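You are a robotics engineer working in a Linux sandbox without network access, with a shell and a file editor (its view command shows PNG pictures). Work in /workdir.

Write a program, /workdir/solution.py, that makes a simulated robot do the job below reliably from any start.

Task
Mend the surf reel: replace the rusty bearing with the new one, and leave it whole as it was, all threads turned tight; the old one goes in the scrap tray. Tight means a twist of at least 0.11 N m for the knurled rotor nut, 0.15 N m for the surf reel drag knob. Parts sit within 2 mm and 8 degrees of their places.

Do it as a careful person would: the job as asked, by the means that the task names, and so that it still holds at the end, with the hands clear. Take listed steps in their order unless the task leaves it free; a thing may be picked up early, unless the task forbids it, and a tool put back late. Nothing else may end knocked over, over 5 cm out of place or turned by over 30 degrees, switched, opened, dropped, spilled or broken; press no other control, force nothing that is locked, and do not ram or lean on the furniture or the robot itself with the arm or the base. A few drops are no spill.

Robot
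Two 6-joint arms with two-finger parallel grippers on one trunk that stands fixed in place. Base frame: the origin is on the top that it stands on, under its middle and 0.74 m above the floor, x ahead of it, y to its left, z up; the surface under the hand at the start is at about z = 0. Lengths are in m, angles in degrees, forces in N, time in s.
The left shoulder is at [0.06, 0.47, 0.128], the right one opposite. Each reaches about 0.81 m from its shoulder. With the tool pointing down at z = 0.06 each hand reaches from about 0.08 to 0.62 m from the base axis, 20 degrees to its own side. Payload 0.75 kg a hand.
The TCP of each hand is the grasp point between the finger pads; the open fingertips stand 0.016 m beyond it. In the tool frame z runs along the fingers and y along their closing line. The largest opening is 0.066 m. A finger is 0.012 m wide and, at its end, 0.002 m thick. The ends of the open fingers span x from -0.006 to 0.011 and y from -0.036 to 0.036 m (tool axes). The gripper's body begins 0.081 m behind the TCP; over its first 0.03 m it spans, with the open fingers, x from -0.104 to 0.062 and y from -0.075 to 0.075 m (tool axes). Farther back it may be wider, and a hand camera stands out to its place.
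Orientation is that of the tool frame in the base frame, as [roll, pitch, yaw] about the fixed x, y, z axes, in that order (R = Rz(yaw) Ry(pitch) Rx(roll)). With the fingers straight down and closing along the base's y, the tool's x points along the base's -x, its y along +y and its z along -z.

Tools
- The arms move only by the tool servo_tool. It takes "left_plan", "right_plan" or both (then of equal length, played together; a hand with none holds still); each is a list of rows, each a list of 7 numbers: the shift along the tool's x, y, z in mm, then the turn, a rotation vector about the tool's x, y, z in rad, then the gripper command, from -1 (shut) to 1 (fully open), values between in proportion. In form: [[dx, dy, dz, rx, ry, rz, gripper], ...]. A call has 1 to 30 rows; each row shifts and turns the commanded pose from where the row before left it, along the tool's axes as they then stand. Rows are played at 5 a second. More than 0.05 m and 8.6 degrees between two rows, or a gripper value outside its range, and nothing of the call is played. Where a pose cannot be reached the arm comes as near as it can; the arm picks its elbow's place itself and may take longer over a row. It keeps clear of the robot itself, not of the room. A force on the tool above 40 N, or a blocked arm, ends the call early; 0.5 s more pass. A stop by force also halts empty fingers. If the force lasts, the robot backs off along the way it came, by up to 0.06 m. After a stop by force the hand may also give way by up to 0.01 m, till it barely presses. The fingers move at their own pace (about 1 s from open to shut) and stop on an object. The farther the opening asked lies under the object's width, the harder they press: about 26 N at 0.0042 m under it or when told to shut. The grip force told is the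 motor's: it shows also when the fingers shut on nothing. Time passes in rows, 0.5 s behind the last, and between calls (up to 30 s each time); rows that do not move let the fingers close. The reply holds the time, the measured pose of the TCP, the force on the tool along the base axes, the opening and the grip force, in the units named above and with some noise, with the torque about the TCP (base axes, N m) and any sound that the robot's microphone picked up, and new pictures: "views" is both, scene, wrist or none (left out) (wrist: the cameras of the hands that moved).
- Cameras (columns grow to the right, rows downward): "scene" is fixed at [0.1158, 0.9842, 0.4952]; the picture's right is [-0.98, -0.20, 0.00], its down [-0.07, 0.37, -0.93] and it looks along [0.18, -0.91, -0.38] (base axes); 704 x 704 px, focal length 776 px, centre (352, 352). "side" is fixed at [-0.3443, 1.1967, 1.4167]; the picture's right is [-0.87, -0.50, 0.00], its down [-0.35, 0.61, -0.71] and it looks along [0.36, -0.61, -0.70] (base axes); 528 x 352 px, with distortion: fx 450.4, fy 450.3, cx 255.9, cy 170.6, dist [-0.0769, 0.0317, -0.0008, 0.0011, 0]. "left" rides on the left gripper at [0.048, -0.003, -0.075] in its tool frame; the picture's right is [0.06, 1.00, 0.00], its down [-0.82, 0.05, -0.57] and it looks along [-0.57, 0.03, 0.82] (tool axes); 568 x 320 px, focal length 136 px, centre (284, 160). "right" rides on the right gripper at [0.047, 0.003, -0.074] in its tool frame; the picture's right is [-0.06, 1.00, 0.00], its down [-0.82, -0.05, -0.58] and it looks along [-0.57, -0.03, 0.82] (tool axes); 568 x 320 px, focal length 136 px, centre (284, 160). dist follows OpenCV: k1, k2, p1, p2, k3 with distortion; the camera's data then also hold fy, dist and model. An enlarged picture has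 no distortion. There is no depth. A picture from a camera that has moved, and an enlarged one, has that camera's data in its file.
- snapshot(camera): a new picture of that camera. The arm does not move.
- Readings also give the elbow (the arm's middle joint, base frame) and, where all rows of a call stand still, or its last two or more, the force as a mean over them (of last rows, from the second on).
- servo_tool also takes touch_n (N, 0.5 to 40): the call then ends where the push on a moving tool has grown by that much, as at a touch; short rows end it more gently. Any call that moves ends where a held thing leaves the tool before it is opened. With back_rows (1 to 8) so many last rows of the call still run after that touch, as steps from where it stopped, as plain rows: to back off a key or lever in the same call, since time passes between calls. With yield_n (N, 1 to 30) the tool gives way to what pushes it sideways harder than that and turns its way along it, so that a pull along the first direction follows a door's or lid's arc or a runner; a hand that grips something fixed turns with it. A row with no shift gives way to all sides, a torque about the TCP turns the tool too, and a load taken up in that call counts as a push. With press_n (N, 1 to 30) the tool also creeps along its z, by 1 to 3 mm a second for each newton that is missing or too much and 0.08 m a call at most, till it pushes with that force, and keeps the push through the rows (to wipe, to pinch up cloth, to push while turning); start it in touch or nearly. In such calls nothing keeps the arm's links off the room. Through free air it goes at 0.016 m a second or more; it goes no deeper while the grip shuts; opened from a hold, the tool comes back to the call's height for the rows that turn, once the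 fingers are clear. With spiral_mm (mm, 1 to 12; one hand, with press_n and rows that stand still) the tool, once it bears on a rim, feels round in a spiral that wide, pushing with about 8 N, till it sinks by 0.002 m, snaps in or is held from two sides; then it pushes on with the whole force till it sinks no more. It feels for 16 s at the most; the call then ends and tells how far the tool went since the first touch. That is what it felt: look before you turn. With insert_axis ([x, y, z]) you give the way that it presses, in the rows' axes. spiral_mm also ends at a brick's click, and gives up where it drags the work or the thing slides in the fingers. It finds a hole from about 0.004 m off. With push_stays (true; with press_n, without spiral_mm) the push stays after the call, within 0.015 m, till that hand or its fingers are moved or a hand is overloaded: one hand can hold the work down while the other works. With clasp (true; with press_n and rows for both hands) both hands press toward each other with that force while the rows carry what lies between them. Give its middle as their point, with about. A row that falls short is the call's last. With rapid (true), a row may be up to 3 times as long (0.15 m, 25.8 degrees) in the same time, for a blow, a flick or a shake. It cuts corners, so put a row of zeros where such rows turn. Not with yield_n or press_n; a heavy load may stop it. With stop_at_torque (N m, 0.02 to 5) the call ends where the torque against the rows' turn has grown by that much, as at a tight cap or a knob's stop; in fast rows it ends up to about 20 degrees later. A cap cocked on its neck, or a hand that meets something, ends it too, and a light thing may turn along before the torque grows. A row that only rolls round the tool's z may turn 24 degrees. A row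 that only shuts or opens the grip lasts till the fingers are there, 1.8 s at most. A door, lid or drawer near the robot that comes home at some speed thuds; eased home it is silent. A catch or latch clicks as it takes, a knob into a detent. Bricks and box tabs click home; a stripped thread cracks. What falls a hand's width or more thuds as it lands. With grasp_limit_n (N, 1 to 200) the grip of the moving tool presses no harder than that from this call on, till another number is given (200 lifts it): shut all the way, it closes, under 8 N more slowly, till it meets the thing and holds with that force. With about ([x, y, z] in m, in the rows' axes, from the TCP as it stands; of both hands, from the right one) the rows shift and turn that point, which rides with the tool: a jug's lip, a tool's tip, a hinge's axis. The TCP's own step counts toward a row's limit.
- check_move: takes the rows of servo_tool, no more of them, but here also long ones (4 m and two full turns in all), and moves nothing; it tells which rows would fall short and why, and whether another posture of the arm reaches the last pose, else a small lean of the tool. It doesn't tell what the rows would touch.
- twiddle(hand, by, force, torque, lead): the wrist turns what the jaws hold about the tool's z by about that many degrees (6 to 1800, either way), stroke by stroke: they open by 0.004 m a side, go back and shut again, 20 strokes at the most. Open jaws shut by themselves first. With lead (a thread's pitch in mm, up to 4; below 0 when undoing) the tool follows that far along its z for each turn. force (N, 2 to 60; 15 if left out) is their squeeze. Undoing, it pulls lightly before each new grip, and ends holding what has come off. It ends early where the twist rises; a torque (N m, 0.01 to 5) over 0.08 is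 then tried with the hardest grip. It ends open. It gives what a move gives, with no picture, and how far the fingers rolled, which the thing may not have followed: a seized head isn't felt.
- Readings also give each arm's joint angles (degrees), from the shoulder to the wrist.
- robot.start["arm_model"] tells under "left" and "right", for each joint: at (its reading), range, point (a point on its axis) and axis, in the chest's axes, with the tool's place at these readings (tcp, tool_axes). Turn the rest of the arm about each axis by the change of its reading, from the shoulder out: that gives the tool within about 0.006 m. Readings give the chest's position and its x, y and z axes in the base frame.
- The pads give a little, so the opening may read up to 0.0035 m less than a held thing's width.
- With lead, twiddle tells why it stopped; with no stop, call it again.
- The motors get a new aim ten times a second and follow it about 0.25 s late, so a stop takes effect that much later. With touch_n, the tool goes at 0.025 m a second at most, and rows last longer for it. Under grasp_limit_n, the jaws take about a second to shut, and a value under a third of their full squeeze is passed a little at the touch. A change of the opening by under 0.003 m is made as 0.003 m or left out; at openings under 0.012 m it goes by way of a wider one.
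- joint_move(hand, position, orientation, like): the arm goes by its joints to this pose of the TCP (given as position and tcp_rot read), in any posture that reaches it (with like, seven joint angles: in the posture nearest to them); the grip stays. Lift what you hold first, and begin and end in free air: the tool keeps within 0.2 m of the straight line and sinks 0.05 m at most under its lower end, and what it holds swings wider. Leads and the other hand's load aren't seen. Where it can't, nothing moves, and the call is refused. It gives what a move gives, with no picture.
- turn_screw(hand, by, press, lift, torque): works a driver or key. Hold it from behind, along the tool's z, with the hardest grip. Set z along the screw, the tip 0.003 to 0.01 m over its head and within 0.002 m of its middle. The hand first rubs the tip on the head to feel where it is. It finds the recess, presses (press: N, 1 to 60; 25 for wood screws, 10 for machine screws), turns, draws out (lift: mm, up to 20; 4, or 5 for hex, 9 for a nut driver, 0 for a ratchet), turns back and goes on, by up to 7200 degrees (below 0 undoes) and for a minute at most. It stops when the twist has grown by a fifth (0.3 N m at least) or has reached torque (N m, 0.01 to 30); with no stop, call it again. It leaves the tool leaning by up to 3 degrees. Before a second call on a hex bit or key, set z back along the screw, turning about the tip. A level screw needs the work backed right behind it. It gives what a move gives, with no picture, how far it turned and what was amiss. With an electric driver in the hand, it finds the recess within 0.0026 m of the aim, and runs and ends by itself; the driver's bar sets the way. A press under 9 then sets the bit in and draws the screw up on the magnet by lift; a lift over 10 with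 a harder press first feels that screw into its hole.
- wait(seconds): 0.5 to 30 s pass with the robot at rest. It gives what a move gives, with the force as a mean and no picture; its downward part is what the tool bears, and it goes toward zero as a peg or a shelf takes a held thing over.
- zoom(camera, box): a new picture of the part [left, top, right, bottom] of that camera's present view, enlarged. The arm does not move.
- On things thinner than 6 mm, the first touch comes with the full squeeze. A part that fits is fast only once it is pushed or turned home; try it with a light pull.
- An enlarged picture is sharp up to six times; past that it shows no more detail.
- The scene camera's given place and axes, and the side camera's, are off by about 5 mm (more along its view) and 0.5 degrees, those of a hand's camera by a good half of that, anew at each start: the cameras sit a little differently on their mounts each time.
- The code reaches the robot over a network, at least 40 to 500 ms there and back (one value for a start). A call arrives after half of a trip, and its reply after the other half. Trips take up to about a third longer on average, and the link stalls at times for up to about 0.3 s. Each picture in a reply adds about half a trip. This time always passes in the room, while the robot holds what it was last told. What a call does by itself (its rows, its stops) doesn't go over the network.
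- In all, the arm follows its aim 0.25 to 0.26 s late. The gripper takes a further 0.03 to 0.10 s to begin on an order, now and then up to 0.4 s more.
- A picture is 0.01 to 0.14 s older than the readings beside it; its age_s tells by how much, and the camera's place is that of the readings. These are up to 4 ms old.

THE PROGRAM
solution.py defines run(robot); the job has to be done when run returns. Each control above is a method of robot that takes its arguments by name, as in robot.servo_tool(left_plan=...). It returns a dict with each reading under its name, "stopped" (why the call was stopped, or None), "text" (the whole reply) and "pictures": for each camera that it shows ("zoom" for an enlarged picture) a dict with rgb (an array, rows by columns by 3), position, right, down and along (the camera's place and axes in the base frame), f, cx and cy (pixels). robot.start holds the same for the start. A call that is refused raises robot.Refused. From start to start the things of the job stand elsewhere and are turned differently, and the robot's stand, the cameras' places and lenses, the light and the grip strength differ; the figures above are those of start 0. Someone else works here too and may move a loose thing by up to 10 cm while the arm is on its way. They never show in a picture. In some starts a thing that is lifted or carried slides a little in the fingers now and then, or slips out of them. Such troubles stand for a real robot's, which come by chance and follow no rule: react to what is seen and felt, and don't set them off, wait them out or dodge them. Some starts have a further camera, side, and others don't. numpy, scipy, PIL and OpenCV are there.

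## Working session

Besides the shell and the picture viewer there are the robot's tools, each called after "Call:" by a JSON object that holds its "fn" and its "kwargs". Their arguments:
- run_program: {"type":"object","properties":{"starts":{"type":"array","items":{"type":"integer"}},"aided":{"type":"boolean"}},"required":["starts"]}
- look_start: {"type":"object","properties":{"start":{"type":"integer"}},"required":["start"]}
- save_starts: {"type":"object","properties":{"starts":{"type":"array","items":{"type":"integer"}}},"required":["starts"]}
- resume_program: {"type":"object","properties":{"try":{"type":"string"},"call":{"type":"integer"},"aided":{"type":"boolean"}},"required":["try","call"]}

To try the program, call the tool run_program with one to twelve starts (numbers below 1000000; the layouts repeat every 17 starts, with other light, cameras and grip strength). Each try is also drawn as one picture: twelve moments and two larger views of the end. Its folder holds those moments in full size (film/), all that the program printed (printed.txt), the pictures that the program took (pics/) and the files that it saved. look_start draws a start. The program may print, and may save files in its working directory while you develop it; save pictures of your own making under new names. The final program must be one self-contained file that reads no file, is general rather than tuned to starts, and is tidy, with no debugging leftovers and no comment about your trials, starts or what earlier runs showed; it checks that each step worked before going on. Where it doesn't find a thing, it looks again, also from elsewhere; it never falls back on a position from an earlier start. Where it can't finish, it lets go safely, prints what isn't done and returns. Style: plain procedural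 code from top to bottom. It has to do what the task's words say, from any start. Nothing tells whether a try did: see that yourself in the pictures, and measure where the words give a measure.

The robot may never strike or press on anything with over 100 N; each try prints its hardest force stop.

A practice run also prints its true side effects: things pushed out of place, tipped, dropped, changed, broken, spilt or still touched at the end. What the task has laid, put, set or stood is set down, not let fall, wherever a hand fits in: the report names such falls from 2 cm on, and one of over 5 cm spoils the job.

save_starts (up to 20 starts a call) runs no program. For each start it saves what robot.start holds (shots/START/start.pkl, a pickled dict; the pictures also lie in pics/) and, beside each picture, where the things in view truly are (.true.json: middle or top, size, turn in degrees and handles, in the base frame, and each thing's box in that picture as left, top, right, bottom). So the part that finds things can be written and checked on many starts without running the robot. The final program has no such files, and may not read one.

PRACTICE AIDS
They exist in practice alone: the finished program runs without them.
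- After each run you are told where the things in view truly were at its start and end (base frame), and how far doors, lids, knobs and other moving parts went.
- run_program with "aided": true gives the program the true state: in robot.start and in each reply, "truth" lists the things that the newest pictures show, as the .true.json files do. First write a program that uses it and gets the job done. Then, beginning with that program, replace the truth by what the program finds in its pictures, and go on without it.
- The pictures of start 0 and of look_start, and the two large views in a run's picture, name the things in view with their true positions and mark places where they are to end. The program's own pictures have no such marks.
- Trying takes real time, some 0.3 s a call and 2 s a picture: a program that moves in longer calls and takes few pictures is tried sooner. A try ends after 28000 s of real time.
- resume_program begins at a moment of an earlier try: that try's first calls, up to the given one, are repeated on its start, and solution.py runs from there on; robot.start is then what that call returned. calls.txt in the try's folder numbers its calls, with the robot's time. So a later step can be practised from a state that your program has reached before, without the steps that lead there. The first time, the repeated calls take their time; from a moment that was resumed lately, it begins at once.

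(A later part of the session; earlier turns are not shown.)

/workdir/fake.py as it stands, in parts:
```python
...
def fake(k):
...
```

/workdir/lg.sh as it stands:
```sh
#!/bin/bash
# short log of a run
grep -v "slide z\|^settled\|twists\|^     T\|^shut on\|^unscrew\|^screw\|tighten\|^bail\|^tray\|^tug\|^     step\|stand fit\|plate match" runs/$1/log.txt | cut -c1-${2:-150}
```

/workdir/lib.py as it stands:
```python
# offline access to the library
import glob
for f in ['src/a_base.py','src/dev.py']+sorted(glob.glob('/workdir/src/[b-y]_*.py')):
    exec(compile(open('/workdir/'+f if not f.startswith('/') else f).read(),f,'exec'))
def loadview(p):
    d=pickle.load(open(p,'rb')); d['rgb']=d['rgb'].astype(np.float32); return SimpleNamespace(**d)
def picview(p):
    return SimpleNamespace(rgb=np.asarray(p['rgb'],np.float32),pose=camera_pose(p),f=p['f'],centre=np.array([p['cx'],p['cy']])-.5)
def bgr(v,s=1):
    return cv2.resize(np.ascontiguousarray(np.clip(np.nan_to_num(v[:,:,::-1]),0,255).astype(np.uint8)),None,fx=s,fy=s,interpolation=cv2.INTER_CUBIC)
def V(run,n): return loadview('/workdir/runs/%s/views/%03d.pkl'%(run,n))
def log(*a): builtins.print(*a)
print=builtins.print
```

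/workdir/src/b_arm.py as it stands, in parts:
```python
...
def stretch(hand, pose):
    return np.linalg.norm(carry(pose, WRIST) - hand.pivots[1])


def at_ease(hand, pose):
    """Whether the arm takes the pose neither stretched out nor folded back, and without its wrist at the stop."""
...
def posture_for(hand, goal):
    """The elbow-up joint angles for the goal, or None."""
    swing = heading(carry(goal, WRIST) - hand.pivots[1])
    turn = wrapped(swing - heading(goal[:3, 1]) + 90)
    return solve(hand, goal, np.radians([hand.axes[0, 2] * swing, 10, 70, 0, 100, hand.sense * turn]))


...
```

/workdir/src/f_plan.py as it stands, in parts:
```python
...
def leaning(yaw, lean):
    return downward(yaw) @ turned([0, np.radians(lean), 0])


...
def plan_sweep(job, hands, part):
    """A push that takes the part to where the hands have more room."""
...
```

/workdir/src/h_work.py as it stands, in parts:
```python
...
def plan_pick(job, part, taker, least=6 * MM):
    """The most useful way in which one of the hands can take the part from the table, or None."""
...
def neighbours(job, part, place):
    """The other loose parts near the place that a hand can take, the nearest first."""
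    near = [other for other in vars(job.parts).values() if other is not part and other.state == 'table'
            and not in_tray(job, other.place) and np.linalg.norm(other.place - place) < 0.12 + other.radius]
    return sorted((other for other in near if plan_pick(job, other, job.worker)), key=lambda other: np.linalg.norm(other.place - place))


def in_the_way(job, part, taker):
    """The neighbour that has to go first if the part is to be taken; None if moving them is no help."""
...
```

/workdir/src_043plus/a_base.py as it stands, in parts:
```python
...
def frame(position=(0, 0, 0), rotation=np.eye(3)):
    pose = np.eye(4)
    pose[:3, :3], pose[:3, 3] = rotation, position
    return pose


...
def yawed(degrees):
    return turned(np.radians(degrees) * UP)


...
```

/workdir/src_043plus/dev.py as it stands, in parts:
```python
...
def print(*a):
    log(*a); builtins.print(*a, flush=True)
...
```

View /workdir/m.png

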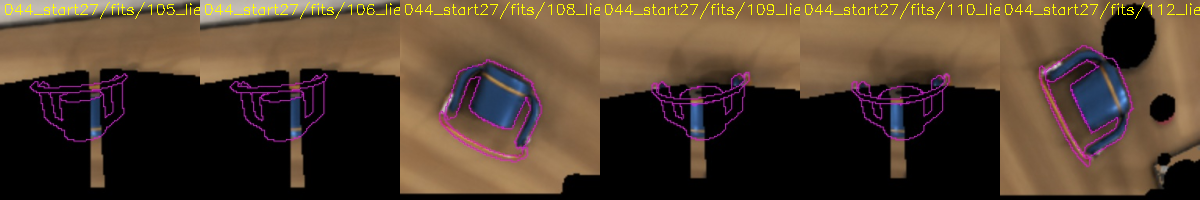

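```bash
cd /workdir; cat > t.py <<'EOF'
exec(open('fake.py').read())
job=fake(13); h=job.right
pose=frame([.193,-.162,.061],leaning(75.4,-37)); print(np.degrees(pose[:2,2]))
j=posture_for(h,pose); print(np.degrees(j).round(),np.degrees(h.limits).round().tolist(),stretch(h,pose),at_ease(h,pose))
job=fake(9); P=job.parts; job.tray=frame([.2951,.2082,0],yawed(90))
for n,q in dict(knob=(.197,.183),spool=(.387,.173),washer=(.138,.152),nut=(.206,.253),rotor=(.363,.351)).items(): p=getattr(P,n); p.state='table'; p.place=np.r_[q,0]
P.rotor.yaw=0;P.knob.yaw=0
p=P.old; p.state='table'; p.place=np.array([.3396,.1433,0]); p.lie=SimpleNamespace(tilt=90,way=32)
print(plan_pick(job,p,job.left,0), in_the_way(job,p,job.left), [o.name for o in neighbours(job,p,p.place)], plan_sweep(job,(job.left,job.right),p))
P.spool.state='gone'; print(plan_pick(job,p,job.left,0), plan_pick(job,p,job.left,-.003) is not None, plan_sweep(job,(job.left,job.right),p))
EOF
python3 t.py | cut -c1-250; grep "^adopt" runs/044_start30/log.txt; grep "^STOPPED" runs/044_start30/log.txt | cut -c1-100 | tail -3;  grep -c "" runs/044_start26/log.txt; grep "rusty" runs/044_start26/log.txt | grep -v "^no \|^     T" | tail -12 | cut -c1-110
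```

```text
[ 8.6917 33.368 ]
[ 62. -10. 145.  44.  12. -54.] [[-175.0, 175.0], [-104.0, 70.0], [2.0, 178.0], [-175.0, 175.0], [-105.0, 126.0], [-175.0, 175.0]] 0.23613535499653512 True
None None ['spool'] None
None True namespace(hand=namespace(robot=<__main__.R object at 0x7fa423999590>, name='left', grip=1.0, offsets=array([0., 0., 0., 0., 0., 0.]), way=array([0., 0., 0., 0., 0., 0.]), sag=array([0., 0., 0., 0., 0., 0.]), located=False, load=None, hold=N
       [-1.8151,  1.2217],
       [ 0.0349,  3.1067],
       [-3.0543,  3.0543],
       [-1.8326,  2.1991],
       [-3.0543,  3.0543]]), pivots=array([[0.0599, 0.4701, 0.08  ],
       [0.0599, 0.4701, 0.128 ],
       [0.1161, 0.3741, 0.4129],
       [0.2096, 0.2145, 0.4891],
       [0.2563, 0.1347, 0.5272],
       [0.2556, 0.1361, 0.4225]]), axes=array([[ 0.    ,  0.    , -1.    ],
       [ 0.8629,  0.5053,  0.    ],
       [ 0.8629,  0.5053,  0.    ],
       [-0.4672,  0.7979, -0.3809],
       [ 0.8628,  0.5055,  0.0005],
       [ 0.007 , -0.013 ,  0.9999]]), tool=array([[-1.    ,  0.0031, -0.0062,  0.255 ],
       [ 0.003 ,  0.9999,  0.013 ,  0.1373],
       [ 0.0063,  0.0129, -0.9999,  0.3275],
       [ 0.    ,  0.    ,  0.    ,  1.    ]]), sense=np.float64(-1.0), joints=array([1.0408, 0.1758, 1.0043, 0.0005, 1.9758, 1.0365]), width=0.066, reply={'stopped': None, 'text': 'clock: 0.0\nleft_position: [0.2549, 0.1373, 0.3275]\nleft_tcp_rot: [1
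        [ 35,  50,  69],
        [ 38,  52,  72],
        ...,
        [216, 206, 200],
        [214, 204, 198],
        [214, 205, 198]],

       [[ 36,  52,  71],
        [ 38,  53,  72],
        [ 37,  51,  71],
        ...,
        [215, 205, 198],
        [214, 205, 198],
        [213, 204, 196]],

       [[ 38,  54,  72],
        [ 37,  52,  72],
        [ 37,  52,  72],
        ...,
        [214, 205, 198],
        [214, 205, 198],
        [214, 204, 197]],

       ...,

       [[153, 116,  76],
        [155, 117,  77],
        [156, 117,  78],
        ...,
        [ 26,  27,  24],
        [ 25,  28,  24],
        [ 25,  29,  25]],

       [[156, 118,  78],
        [156, 118,  78],
        [156, 118,  78],
        ...,
        [ 24,  25,  21],
        [ 23,  26,  23],
        [ 25,  28,  24]],

       [[157, 120,  79],
        [155, 117,  77],
        [155, 118,  77],
        ...,
        [ 23,  24,  21],
        [ 24,  26,  24],
        [ 25,  27,  24]]], shape=(704, 704, 3), dtype=uint8)}, 'right': {'position': array([ 0.2296, -0.0776,  0.402 ]), 'right': array([ 0.0539,  0.9985, -0.014 ]), 'down': array([ 0.8208, -0.0362,  0.5701]), 'along': array([ 0.5687, -0.0422, -0.821
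        [ 71,  69,  68],
        [ 73,  72,  68],
        ...,
        [152, 126,  93],
        [155, 128,  94],
        [152, 126,  90]],

       [[ 74,  74,  71],
        [ 75,  74,  70],
        [ 76,  75,  71],
        ...,
        [152, 127,  92],
        [151, 125,  90],
        [151, 125,  90]],

       [[ 78,  78,  75],
        [ 80,  79,  75],
        [ 80,  79,  75],
        ...,
        [150, 125,  91],
        [150, 124,  89],
        [150, 123,  87]],

       ...,

       [[ 37,  36,  36],
        [ 37,  37,  37],
        [ 35,  35,  34],
        ...,
        [ 24,  24,  21],
        [ 22,  21,  19],
        [ 23,  21,  20]],

       [[ 33,  33,  33],
        [ 33,  33,  33],
        [ 34,  33,  32],
        ...,
        [ 24,  23,  21],
        [ 22,  22,  20],
        [ 24,  23,  22]],

       [[ 31,  30,  31],
        [ 32,  33,  32],
        [ 31,  33,  29],
        ...,
        [ 22,  21,  19],
        [ 23,  24,  22],
        [ 23,  22,  21]]], shape=(320, 568, 3), dtype=uint8)}, 'left': {'position': array([0.2084, 0.1322, 0.4024]), 'right': array([-0.057 ,  0.9983,  0.0135]), 'down': array([0.8203, 0.0391, 0.5706]), 'along': array([ 0.5691,  0.0436, -0.821 ]), 'f
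        [65, 65, 63],
        [66, 66, 63],
        ...,
        [70, 71, 70],
        [49, 51, 49],
        [22, 23, 23]],

       [[61, 61, 59],
        [64, 64, 61],
        [66, 66, 64],
        ...,
        [33, 35, 34],
        [26, 27, 28],
        [20, 20, 21]],

       [[62, 62, 61],
        [64, 65, 61],
        [64, 66, 62],
        ...,
        [19, 20, 20],
        [16, 17, 18],
        [18, 19, 19]],

       ...,

       [[56, 56, 54],
        [54, 53, 52],
        [55, 53, 52],
        ...,
        [59, 58, 57],
        [58, 57, 56],
        [59, 58, 57]],

       [[50, 49, 46],
        [51, 50, 49],
        [49, 47, 46],
        ...,
        [58, 58, 57],
        [59, 58, 57],
        [61, 61, 59]],

       [[45, 44, 42],
        [46, 45, 43],
        [43, 42, 40],
        ...,
        [60, 60, 58],
        [60, 60, 58],
        [62, 63, 59]]], shape=(320, 568, 3), dtype=uint8)}, 'side': {'position': array([-0.5898,  1.1977,  0.9934]), 'right': array([-0.7788, -0.6273,  0.    ]), 'down': array([-0.2989,  0.3711, -0.8792]), 'along': array([ 0.5515, -0.6847, -0.4765]),
        [187, 189, 186],
        [188, 190, 185],
        ...,
        [218, 220, 216],
        [218, 221, 217],
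        [220, 223, 219]],

       [[187, 190, 184],
        [188, 189, 185],
        [187, 188, 184],
        ...,
        [219, 222, 217],
        [220, 223, 219],
        [221, 223, 220]],

       [[189, 190, 184],
        [188, 189, 184],
        [187, 188, 183],
        ...,
        [217, 219, 215],
        [219, 222, 218],
        [219, 222, 219]],

       ...,

       [[ 35,  51,  37],
        [ 34,  49,  37],
        [ 33,  46,  34],
        ...,
        [165, 168, 164],
        [166, 168, 165],
        [167, 169, 165]],

       [[ 42,  55,  40],
        [ 35,  49,  36],
        [ 34,  48,  36],
        ...,
        [165, 168, 164],
        [168, 169, 166],
        [167, 169, 166]],

       [[ 72,  81,  63],
        [ 35,  48,  34],
        [ 34,  48,  34],
        ...,
        [166, 167, 165],
        [168, 169, 166],
        [167, 169, 167]]], shape=(352, 528, 3), dtype=uint8)}}, 'arm_model': {'left': {'at': [59.65, 10.1, 0.01, 57.51, -0.03, 113.23, 59.41], 'range': [[-175.0, 175.0], [-104.0, 70.0], [0.0, 0.0], [2.0, 178.0], [-175.0, 175.0], [-105.0, 126.0], [-17
        [65, 65, 63],
        [66, 66, 63],
        ...,
        [70, 71, 70],
        [49, 51, 49],
        [22, 23, 23]],

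       [[61, 61, 59],
        [64, 64, 61],
        [66, 66, 64],
        ...,
        [33, 35, 34],
        [26, 27, 28],
        [20, 20, 21]],

       [[62, 62, 61],
        [64, 65, 61],
        [64, 66, 62],
        ...,
        [19, 20, 20],
        [16, 17, 18],
        [18, 19, 19]],

       ...,

       [[56, 56, 54],
        [54, 53, 52],
        [55, 53, 52],
        ...,
        [59, 58, 57],
        [58, 57, 56],
        [59, 58, 57]],

       [[50, 49, 46],
        [51, 50, 49],
        [49, 47, 46],
        ...,
        [58, 58, 57],
        [59, 58, 57],
        [61, 61, 59]],

       [[45, 44, 42],
        [46, 45, 43],
        [43, 42, 40],
        ...,
        [60, 60, 58],
        [60, 60, 58],
        [62, 63, 59]]], shape=(320, 568, 3), dtype=uint8)}, told_mount=array([[ 0.0606, -0.8161, -0.5747,  0.047 ],
       [ 0.9982,  0.049 ,  0.0356, -0.0044],
       [-0.0009, -0.5758,  0.8176, -0.0746],
       [ 0.    ,  0.    ,  0.    ,  1.    ]]), mount=array([[ 0.0606, -0.8161, -0.5747,  0.047 ],
       [ 0.9982,  0.049 ,  0.0356, -0.0044],
       [-0.0009, -0.5758,  0.8176, -0.0746],
       [ 0.    ,  0.    ,  0.    ,  1.    ]]), balance=array([1.0353, 1.    , 0.982 ], dtype=float32)), pose=<function plan_push.<locals>.<lambda> at 0x7fa42374fa60>, push=array([-0.0207, -0.0499,  0.    ]))
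adopt right [-0.52  0.15 -0.02  1.38  1.23  0.17] [0.1 0.1 0.1] [-0.03  0.05 -0.  ]
adopt right [-0.77  0.42 -0.75  1.87  1.68  0.03] [0. 0. 0.] [-0.  0.  0.]
adopt right [-0.77  0.39 -0.77  1.94  1.65  0.06] [0. 0. 0.] [-0.  0. -0.]
STOPPED t 807.4 p [ 189.9 -157.1   63.8] tilt [ 8.9 36.8] yaw 75.6 F [0.6, -0.8, 0.4] T [0.0, 0.05, 
STOPPED t 823.8 p [ 192.4 -162.4   60.1] tilt [ 9.7 35.3] yaw 75.4 F [0.9, 0.4, 0.8] T [0.02, 0.08, 
STOPPED t 839.6 p [ 190.6 -162.5   58.5] tilt [ 9.4 35.3] yaw 75.4 F [0.5, 0.2, 0.9] T [0.01, 0.03, 
853
toppled rusty bearing tint 0.00 wood 0.00 clear 0.13 [537.5  22.9   1.7] [ 90. -30.]
toppled rusty bearing tint 0.00 wood 0.00 clear 0.18 [749.5 -88.7   0. ] [ 90. -34.]
toppled rusty bearing tint 0.00 wood 0.00 clear 0.17 [535.6  52.5   1.3] [ 90. -30.]
toppled rusty bearing tint 0.00 wood 0.00 clear 0.21 [532.7  81.8   1.8] [ 90. -15.]
measure rusty bearing 339 like 0.30 share 0.36 [721.4 -18.3   0.1] 0.0
toppled rusty bearing tint 0.00 wood 0.00 clear 0.19 [557.6  11.6   1.4] [ 90. 154.]
toppled rusty bearing tint 0.00 wood 0.00 clear 0.00 [544.5  67.4   1. ] [ 90. -15.]
toppled rusty bearing tint 0.00 wood 0.00 clear 0.00 [596.6  85.8   1.9] [ 90. 176.]
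toppled rusty bearing tint 0.00 wood 0.00 clear 0.00 [712.5 -25.    0.8] [ 90. -30.]
toppled rusty bearing tint 0.00 wood 0.00 clear 0.00 [548.6  17.8   1.4] [ 90. 128.]
toppled rusty bearing tint 0.00 wood 0.00 clear 0.00 [685.5  78.6   0.8] [ 90. -22.]
Giving up: the rusty bearing is not to be found. Not done: scrap the rusty bearing, have the drag knob at hand
```

```bash
cd /workdir; grep "^DROP" runs/044_start24/log.txt | head -1; ./lg.sh 044_start24 100 | grep -A5 -m1 "^DROP spool"; cat > t.py <<'EOF'
exec(open('lib.py').read())
L=open('runs/044_start24/log.txt').read().split('DROP spool')[1].split('\n')
n=[int(l.split()[2]) for l in L if l.startswith('no spool')][:1][0]
ims=[cv2.resize(bgr(V('044_start24',k).rgb),(400,225)) for k in (n,n+1,n+2)]
cv2.imwrite('m.png',np.hstack(ims))
EOF
python3 t.py; grep -h "^DROP" runs/04[34]_*/log.txt | grep "spool\|rotor \[" | cut -c1-90
```

```text
DROP spool [287.  20. 320.] ([0.259, 0.012, 0.159], 71)
DROP spool [287.  20. 320.] ([0.259, 0.012, 0.159], 71)
Trying again: the spool slipped out
no spool 25 0.09
no spool 26 0.13
no spool 27 0.26
no spool 28 0.0
DROP spool [237. 335. 132.] ([0.154, 0.34, 0.024], 0)
DROP spool [ 242. -183.  247.] ([0.26, -0.173, 0.159], 74)
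DROP rotor [ 355. -201.  247.] ([0.423, -0.18, 0.038], 93)
DROP spool [ 171. -202.  134.] ([0.217, -0.392, 0.024], 180)
DROP spool [ 285. -405.  243.] None
DROP spool [ 287. -230.  156.] ([0.243, -0.33, 0.024], 180)
DROP spool [ 357. -293.  227.] ([0.346, -0.375, 0.024], 0)
DROP spool [287.  19. 322.] ([0.29, 0.02, 0.142], 0)
DROP spool [ 381. -158.   73.] ([0.343, -0.155, 0.024], 0)
DROP rotor [214. -39. 248.] ([0.326, -0.146, 0.038], 93)
DROP rotor [ 340. -345.  123.] ([0.544, -0.337, 0.038], 93)
DROP spool [339. 123. 127.] None
DROP spool [ 241. -184.  250.] ([-0.303, 0.051, -0.71], 92)
DROP rotor [ 429. -345.  150.] ([0.657, -0.41, 0.024], 61)
DROP spool [ 192. -201.  227.] ([0.173, -0.173, 0.03], 92)
DROP spool [ 420. -356.   88.] ([0.365, -0.341, 0.03], 92)
DROP spool [ 418. -308.   52.] ([0.38, -0.352, 0.024], 0)
DROP rotor [239.  25. 224.] ([0.484, -0.309, 0.031], 142)
DROP spool [287.  20. 320.] ([0.259, 0.012, 0.159], 71)
DROP spool [ 377. -160.   72.] ([0.202, -0.244, 0.029], 92)
DROP rotor [ 442. -217.  154.] ([0.564, -0.213, 0.038], 93)
DROP spool [ 234. -212.  243.] ([0.715, -0.514, 0.03], 92)
DROP rotor [ 360. -301.  248.] ([0.36, -0.296, 0.032], 0)
DROP rotor [ 268. -398.  118.] ([0.431, -0.462, 0.032], 0)
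```

View /workdir/m.png

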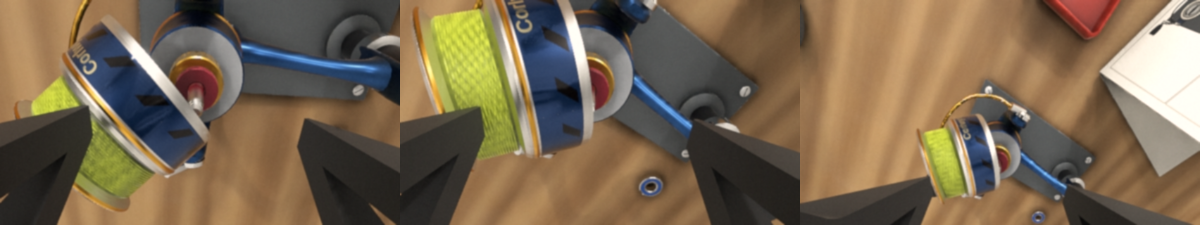

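```bash
cd /workdir; cat t3.py
```

```text
exec(open('fake.py').read())
import time
D=pickle.load(open('drops.pkl','rb'))
ims=[]; S={}
for r,n,t,ns in sorted(D,key=lambda d:(d[1],d[2]['tilt'])):
    k=int(r[9:])%17; job=fake(k); part=[p for p in vars(job.parts).values() if p.name==n][0]
    L=[l for l in open('runs/%s/log.txt'%r) if l.startswith('stand [')][-1].replace('[',' ').replace(']',' ').split()
    job.stand=frame([float(L[1]),float(L[2]),0],yawed(float(L[4]))); job.axis=job.stand[:3,3]
    for p in list(vars(job.parts).values())[:6]:
        p.state='gone'; p.handled=True
        if p is part: break
    for p in vars(job.parts).values():
        if p.state=='reel': p.place=job.axis+p.seat*UP
    v=V(r,ns[0]); c=np.array(t['centre'])*[1,1,0]; job.active.width=v.width
    def look(hand,pts): return v
    def draw(*a): pass
    msgs=[]
    def log(*a): msgs.append(' '.join(map(str,a)))
    t0=time.time()
    f=loose_part_in(job,part,v,c+[.04,.03,0],.15)
    print(r[4:],n,t['tilt'],'->',f and (((f[0]-c)/MM).round(0),f[1] and (f[1].tilt,round(f[1].way))), '%.1fs'%(time.time()-t0), [m[m.index('match'):][:21] for m in msgs if 'match' in m])
    if (not f or np.linalg.norm((f[0]-c)[:2])>.015 or r[4:] in ('start20','start23') and n=='spool'): ims.append(bgr(without_known(job,v,part).rgb)); cv2.putText(ims[-1],r[4:]+n,(2,12),0,.5,(255,255,255))
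while len(ims)%3: ims.append(ims[0]*0)
cv2.imwrite('m.png',np.vstack([np.hstack(ims[i:i+3]) for i in range(0,len(ims),3)]))
```

```bash
cd /workdir && wc -l src/*.py && cat mk.sh && cat ed.py && cat src/a_base.py && cat src/b_arm.py
```

```text
    79 src/a_base.py
   263 src/b_arm.py
   161 src/c_see.py
   109 src/d_stand.py
    92 src/dev.py
   187 src/e_parts.py
    96 src/e_topple.py
   335 src/f_plan.py
   252 src/g_look.py
   595 src/h_work.py
  2169 total
#!/bin/bash
# usage: mk.sh main.py
cd /workdir; cat src/a_base.py src/dev.py src/[b-y]_*.py $1 > solution.py; python3 -m py_compile solution.py
def sub(path,old,new):
    path='/workdir/src/'+path if '/' not in path else path
    s=open(path).read(); assert s.count(old)==1,(path,old,s.count(old)); open(path,'w').write(s.replace(old,new))
def between(path,a,b,new):
    path='/workdir/src/'+path
    s=open(path).read(); i=s.index(a); j=s.index(b,i+1) if b else len(s); open(path,'w').write(s[:i]+new+s[j:])
"""Replace the rusty bearing of the surf reel and put the reel together again."""
import itertools
from types import SimpleNamespace

import cv2
import numpy as np
from scipy.spatial.transform import Rotation

MM = 0.001
UP = np.array([0.0, 0.0, 1.0])


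class GiveUp(Exception):
    """The job cannot be finished."""


class Setback(Exception):
    """A step went wrong and may be tried again."""


# ---------------------------------------------------------------- geometry

def frame(position=(0, 0, 0), rotation=np.eye(3)):
    pose = np.eye(4)
    pose[:3, :3], pose[:3, 3] = rotation, position
    return pose


def turned(vector):
    return cv2.Rodrigues(np.array(vector, float))[0]


def turn_of(rotation):
    return Rotation.from_matrix(rotation).as_rotvec()


def carry(pose, points):
    return np.asarray(points, float) @ pose[:3, :3].T + pose[:3, 3]


def inverse(pose):
    return frame(-pose[:3, :3].T @ pose[:3, 3], pose[:3, :3].T)


def shifted(pose, shift):
    return frame(pose[:3, 3] + shift, pose[:3, :3])


def nudged(pose, step):
    """The pose shifted by step[:3] and turned about its own origin by step[3:]."""
    return frame(pose[:3, 3] + step[:3], turned(step[3:]) @ pose[:3, :3])


def gap(start, goal):
    return np.r_[goal[:3, 3] - start[:3, 3], turn_of(goal[:3, :3] @ start[:3, :3].T)]


def yawed(degrees):
    return turned(np.radians(degrees) * UP)


def downward(yaw):
    """Fingers straight down, the hand's camera looking along the heading yaw."""
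    return yawed(yaw) @ np.diag([-1.0, 1.0, -1.0])


def heading(vector):
    return np.degrees(np.arctan2(vector[1], vector[0]))


def wrapped(degrees, period=360):
    return (degrees + period / 2) % period - period / 2


def circle(count):
    angles = np.linspace(0, 2 * np.pi, count, endpoint=False)
    return np.c_[np.cos(angles), np.sin(angles), np.zeros(count)]


# ---------------------------------------------------------------- arms

JOINTS = [0, 1, 3, 4, 5, 6]
PLAY = np.radians([0.10, 0.70, 0.32, 0.15, 0.22, 0.12])   # half the friction band of each joint
FULL_WIDTH = 66 * MM
TIP, TOUCH = 16 * MM, 17.3 * MM                           # fingertips beyond the TCP, as seen and as felt
WRIST = np.array([0, 0, -0.2])                            # in the tool's frame
ARM_LENGTH, REACH = 0.606, 0.594                          # from the shoulder to the wrist
WRIST_BEND = np.radians(119)
ELBOW_ROOM = 0.03                                         # how far an elbow may stand out sideways behind its shoulder


def new_hand(robot, name):
    model, chest = robot.start['arm_model'][name], np.array(robot.start['chest position'])
    axes = np.array(model['axis'])[JOINTS]
    hand = SimpleNamespace(
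        robot=robot, name=name, grip=1.0, offsets=np.zeros(6), way=np.zeros(6), sag=np.zeros(6), located=False,
        load=None, hold=None, span=None, play=PLAY,
        zero=np.radians(model['at'])[JOINTS], limits=np.radians(model['range'])[JOINTS],
        pivots=np.array(model['point'])[JOINTS] + chest, axes=axes / np.linalg.norm(axes, axis=1)[:, None],
        tool=frame(model['tcp'] + chest, Rotation.from_matrix(np.transpose(model['tool_axes'])).as_matrix()))
    hand.sense = np.sign(hand.axes[5] @ hand.tool[:3, 2])
    note(hand, robot.start)
    hand.sent = hand.joints.copy()
    hand.first_picture = robot.start['pictures'][name]
    hand.told_mount = inverse(forward(hand, hand.joints)[0]) @ camera_pose(hand.first_picture)
    hand.mount, hand.balance = hand.told_mount, white_balance(hand.first_picture)
    return hand


def forward(hand, joints):
    """Tool pose, Jacobian and joint places at these joint angles."""
    pose, pivots, axes = np.eye(4), np.zeros((6, 3)), np.zeros((6, 3))
    for j in range(6):
        pivots[j], axes[j] = carry(pose, hand.pivots[j]), pose[:3, :3] @ hand.axes[j]
        turn = turned(hand.axes[j] * (joints[j] - hand.zero[j]))
        pose = pose @ frame(hand.pivots[j] - turn @ hand.pivots[j], turn)
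    pose = pose @ hand.tool
    return pose, np.r_[np.cross(axes, pose[:3, 3] - pivots).T, axes.T], pivots


def solve(hand, goal, joints):
    """Joint angles near the given ones that put the tool at the goal, or None."""
    for _ in range(30):
        pose, jacobian, _ = forward(hand, joints)
        miss = gap(pose, goal)
        if np.abs(miss).max() < 1e-5:
            return joints
        step = np.linalg.solve(jacobian.T @ jacobian + 1e-7 * np.eye(6), jacobian.T @ miss)
        joints = joints + step * min(1, 0.4 / np.abs(step).max())
    return None


def note(hand, reply):
    """Take over the readings of a reply."""
    read = frame(reply[hand.name + '_position'],
                 Rotation.from_euler('xyz', reply[hand.name + '_tcp_rot'], degrees=True).as_matrix())
    coarse = np.radians(reply[hand.name + '_joint angles'])[JOINTS]
    fine = solve(hand, read, coarse)
    hand.joints = fine if fine is not None and np.abs(fine - coarse).max() < 0.01 else coarse
    hand.width = reply[hand.name + '_grip_width']
    hand.reply = reply


def tool_pose(hand):
    """Where the tool truly is, as far as the pictures have told."""
    return forward(hand, hand.joints + hand.offsets)[0]


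def holding(hand):
    return hand.load is not None and abs(hand.width - hand.span) < 2.5 * MM


def play(hand, rows, **options):
    """Play rows. False if they ended at the torque asked for; any other stop ends the step that asked for them."""
    for first in range(0, len(rows), 30):
        plan = [[float(v) for v in row] for row in rows[first:first + 30]]
        try:
            note(hand, hand.robot.servo_tool(**{hand.name + '_plan': plan}, **options))
            trouble = hand.reply['stopped'] or 'short by' in hand.reply['text'] and 'the arm fell short'
        except hand.robot.Refused as refusal:
            trouble = str(refusal)
        if trouble and 'torque grew' in trouble:
            hand.sent = np.r_[hand.sent[:5], hand.joints[5]]
            return False
        if trouble:
            show('STOPPED', hand)  # DEV
            hand.sent, hand.way = hand.joints.copy(), np.zeros(6)
            raise Setback(trouble)
        if hand.load and not holding(hand):
            raise Setback('the %s slipped out' % hand.load.name)
    return True


def still(hand, count=1):
    return [[0] * 6 + [hand.grip]] * count


def command(hand, aims, rest=1, wiggle=0):
    """Send the motors through these joint angles, after each twisting to and fro by the wiggle."""
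    rows = []
    for aim in aims:
        step = inverse(forward(hand, hand.sent)[0]) @ forward(hand, aim)[0]
        rows.append([*step[:3, 3] / MM, *turn_of(step[:3, :3]), hand.grip])
        rows += [[0, 0, 0, 0, 0, np.radians(twist), hand.grip] for twist in (wiggle, -wiggle) if wiggle]
        hand.sent, wiggle = aim, -wiggle
    play(hand, rows + still(hand, rest))


def lead(hand, path):
    """Aims that take the joints through the path, each led by its friction band where it turns round."""
    lag, turning_point, aims = hand.sent - hand.joints, hand.joints.copy(), []
    for joints in path:
        moved = np.abs(joints - turning_point) > np.radians(0.04)
        way = np.where(moved, np.sign(joints - turning_point), hand.way)
        lag += (way - hand.way) * hand.play
        turning_point[moved], hand.way = joints[moved], way
        aims.append(joints + lag)
    return aims


def relax(hand):
    """Stop pushing on whatever the tool touches."""
    hand.way = np.zeros(6)
    command(hand, [hand.joints + hand.sag])


def roll(hand, degrees, sink=0.0, **options):
    """Turn about the tool's own axis, clockwise from above, and advance along it."""
    count = int(abs(degrees) / 23) + 1
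    goal = forward(hand, hand.sent)[0] @ frame([0, 0, sink], yawed(degrees))
    hand.sent = solve(hand, goal, hand.sent + np.radians([0, 0, 0, 0, 0, hand.sense * degrees]))
    return play(hand, [[0, 0, sink / MM / count, 0, 0, np.radians(degrees / count), hand.grip]] * count, **options)


def stretch(hand, pose):
    return np.linalg.norm(carry(pose, WRIST) - hand.pivots[1])


def at_ease(hand, pose):
    """Whether the arm takes the pose neither stretched out nor folded back, and without its wrist at the stop."""
    arm, outward = carry(pose, WRIST) - hand.pivots[1], yawed(heading(pose[:3, 3] - hand.pivots[1]))[:, 0]
    length = np.linalg.norm(arm)
    if length > REACH or arm @ outward < 0.13:
        return False
    bend = turned(np.arccos(length / ARM_LENGTH) * yawed(heading(arm))[:, 1])
    upper_arm, forearm = bend.T @ arm / length, bend @ arm / length
    sticks_out = upper_arm @ outward < 0 and upper_arm[1] * np.sign(hand.pivots[1, 1]) * ARM_LENGTH / 2 > ELBOW_ROOM
    return not sticks_out and forearm @ pose[:3, 2] > np.cos(WRIST_BEND)


def within_reach(hand, pose):
    """The pose, kept off the shoulder and pointed from or toward it as far as the arm needs to get there."""
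    out = (pose[:3, 3] - hand.pivots[1]) * [1, 1, 0]
    place = pose[:3, 3] + out * max((0.14 + 0.34 * pose[2, 3]) / np.linalg.norm(out) - 1, 0)
    axis = -yawed(heading(out))[:, 1]
    leaned = (frame(place, turned(np.radians(lean) * axis) @ pose[:3, :3]) for lean in sorted(np.arange(-60, 80, 0.5), key=abs))
    return next((choice for choice in leaned if at_ease(hand, choice)), frame(place, pose[:3, :3]))


def line_to(hand, goal, stride):
    """Joint path that takes the tool straight to the goal."""
    start, joints = tool_pose(hand), hand.joints + hand.offsets
    way = gap(start, goal)
    end = posture_for(hand, within_reach(hand, goal))
    if end is None:
        raise Setback('the %s hand cannot reach %s' % (hand.name, goal[:3, 3].round(3)))
    turn = wrapped(heading(goal[:3, 1]) - heading(start[:3, 1]))
    turn += 360 * round((np.degrees((end - joints) @ forward(hand, joints)[1][5]) - turn) / 360)
    lean = turn_of(yawed(-turn) @ goal[:3, :3] @ start[:3, :3].T)
    count = int(np.ceil(max(np.linalg.norm(way[:3]) / stride, np.hypot(turn, np.degrees(np.linalg.norm(lean))) / 6.2, 1)))
    poses = [start] + [within_reach(hand, frame(start[:3, 3] + share * way[:3], yawed(share * turn) @ turned(share * lean) @ start[:3, :3]))
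                       for share in np.arange(1, count + 1) / count]
    path = []
    for before, after in zip(poses, poses[1:]):
        step = gap(before, after)
        pieces = int(max(np.linalg.norm(step[:3]) / 0.04, np.linalg.norm(step[3:]) / np.radians(6.4))) + 1
        for share in np.arange(1, pieces + 1) / pieces:
            joints = solve(hand, nudged(before, share * step), joints)
            if joints is None:
                raise Setback('the %s hand finds no way to %s' % (hand.name, goal[:3, 3].round(3)))
            path.append(joints - hand.offsets)
    return path


def posture_for(hand, goal):
    """The elbow-up joint angles for the goal, or None."""
    swing = heading(carry(goal, WRIST) - hand.pivots[1])
    turn = wrapped(swing - heading(goal[:3, 1]) + 90)
    return solve(hand, goal, np.radians([hand.axes[0, 2] * swing, 10, 70, 0, 100, hand.sense * turn]))


def move(hand, goal, stride=0.035, rest=1):
    command(hand, lead(hand, line_to(hand, goal, stride)), rest)


def settle(hand, goal, across=0.5 * MM, height=1.5 * MM, tilt=0.8, tries=8):
    """Close in on a nearby goal; the sticky wrist is left alone while the tilt is good enough."""
    goal = within_reach(hand, goal)
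    for attempt in range(tries + 1):
        pose, jacobian, _ = forward(hand, hand.joints + hand.offsets)
        miss = gap(pose, goal)
        askew = np.degrees(np.linalg.norm(miss[3:5])) > tilt or np.degrees(abs(miss[5])) > 1.5
        level = abs(miss[2]) < height
        if np.linalg.norm(miss[:2]) < across and level and not askew:
            hand.sag = hand.sent - hand.joints - hand.way * hand.play
            log('settled', attempt, (miss[:3] / MM).round(1), np.degrees(miss[3:]).round(1))  # DEV
            return True
        if attempt == tries:
            break
        step = np.zeros(6)
        if askew:
            step = np.linalg.solve(jacobian, miss)
        else:
            weight = np.array([1, 1, 0.15 if level else 1])
            lever = jacobian[:3, :3] * weight[:, None]
            step[:3] = np.linalg.solve(lever.T @ lever + np.diag([1e-5, 2e-3 if level else 1e-4, 1e-4]),
                                       lever.T @ (miss[:3] * weight))
        step *= min(1, np.radians(2.5) / np.abs(step).max())
        wanted, way = hand.joints + step, hand.way
        command(hand, lead(hand, [wanted]))
        overshoot = (hand.joints - wanted) * hand.way * (hand.way * way < 0)
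        hand.play = np.clip(hand.play - np.where(overshoot > 0, 0.3, 0.1) * overshoot, 0.4 * PLAY, 1.2 * PLAY)
        log('     step', np.degrees(step[:3]).round(2), np.degrees(overshoot[:3]).round(2), np.degrees(hand.play).round(2))  # DEV
    log('NOT settled', (miss[:3] / MM).round(1), np.degrees(miss[3:]).round(1))  # DEV
    return False


def slide(hand, goal, stride=1.5 * MM, push=5.0, lag=4.5 * MM, wiggle=0):
    """Go to the goal in short steps. False where something holds the tool back."""
    path = line_to(hand, goal, stride)
    aims = lead(hand, path)
    places = [forward(hand, joints)[0][:3, 3] for joints in [hand.joints] + path]
    way, behind = (places[-1] - places[0]) / np.linalg.norm(places[-1] - places[0]), 0.0
    for first in range(0, len(path), 2):
        command(hand, aims[first:first + 2], 1, wiggle)
        before, behind = behind, (places[min(first + 2, len(path))] - forward(hand, hand.joints)[0][:3, 3]) @ way
        force = -way @ hand.reply[hand.name + '_wrist_force']
        log('   slide z %.1f behind %.1f force %.1f' % (tool_pose(hand)[2, 3] / MM, behind / MM, force), (gap(goal, tool_pose(hand))[:2] / MM).round(1), np.degrees(tool_pose(hand)[:2, 2]).round(1))  # DEV
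        if behind > lag or force > push * (1 if behind - before > stride / 2 else 1.8):
            return False
    return True


def dip(hand, depth):
    """Lower the tool by the shoulder alone, so that no other joint slips and takes it aside."""
    joints = hand.joints + hand.offsets
    slide(hand, forward(hand, joints - np.eye(6)[1] * depth / forward(hand, joints)[1][2, 1])[0], 1.2 * MM)


def set_width(hand, width):
    hand.grip = float(np.clip(2 * width / FULL_WIDTH - 1, -1, 1))
    play(hand, still(hand))


def tool_yaw(hand):
    return heading(tool_pose(hand)[:3, 1]) - 90


def wrist_angle(hand):
    return hand.sense * np.degrees(hand.joints[5])
```

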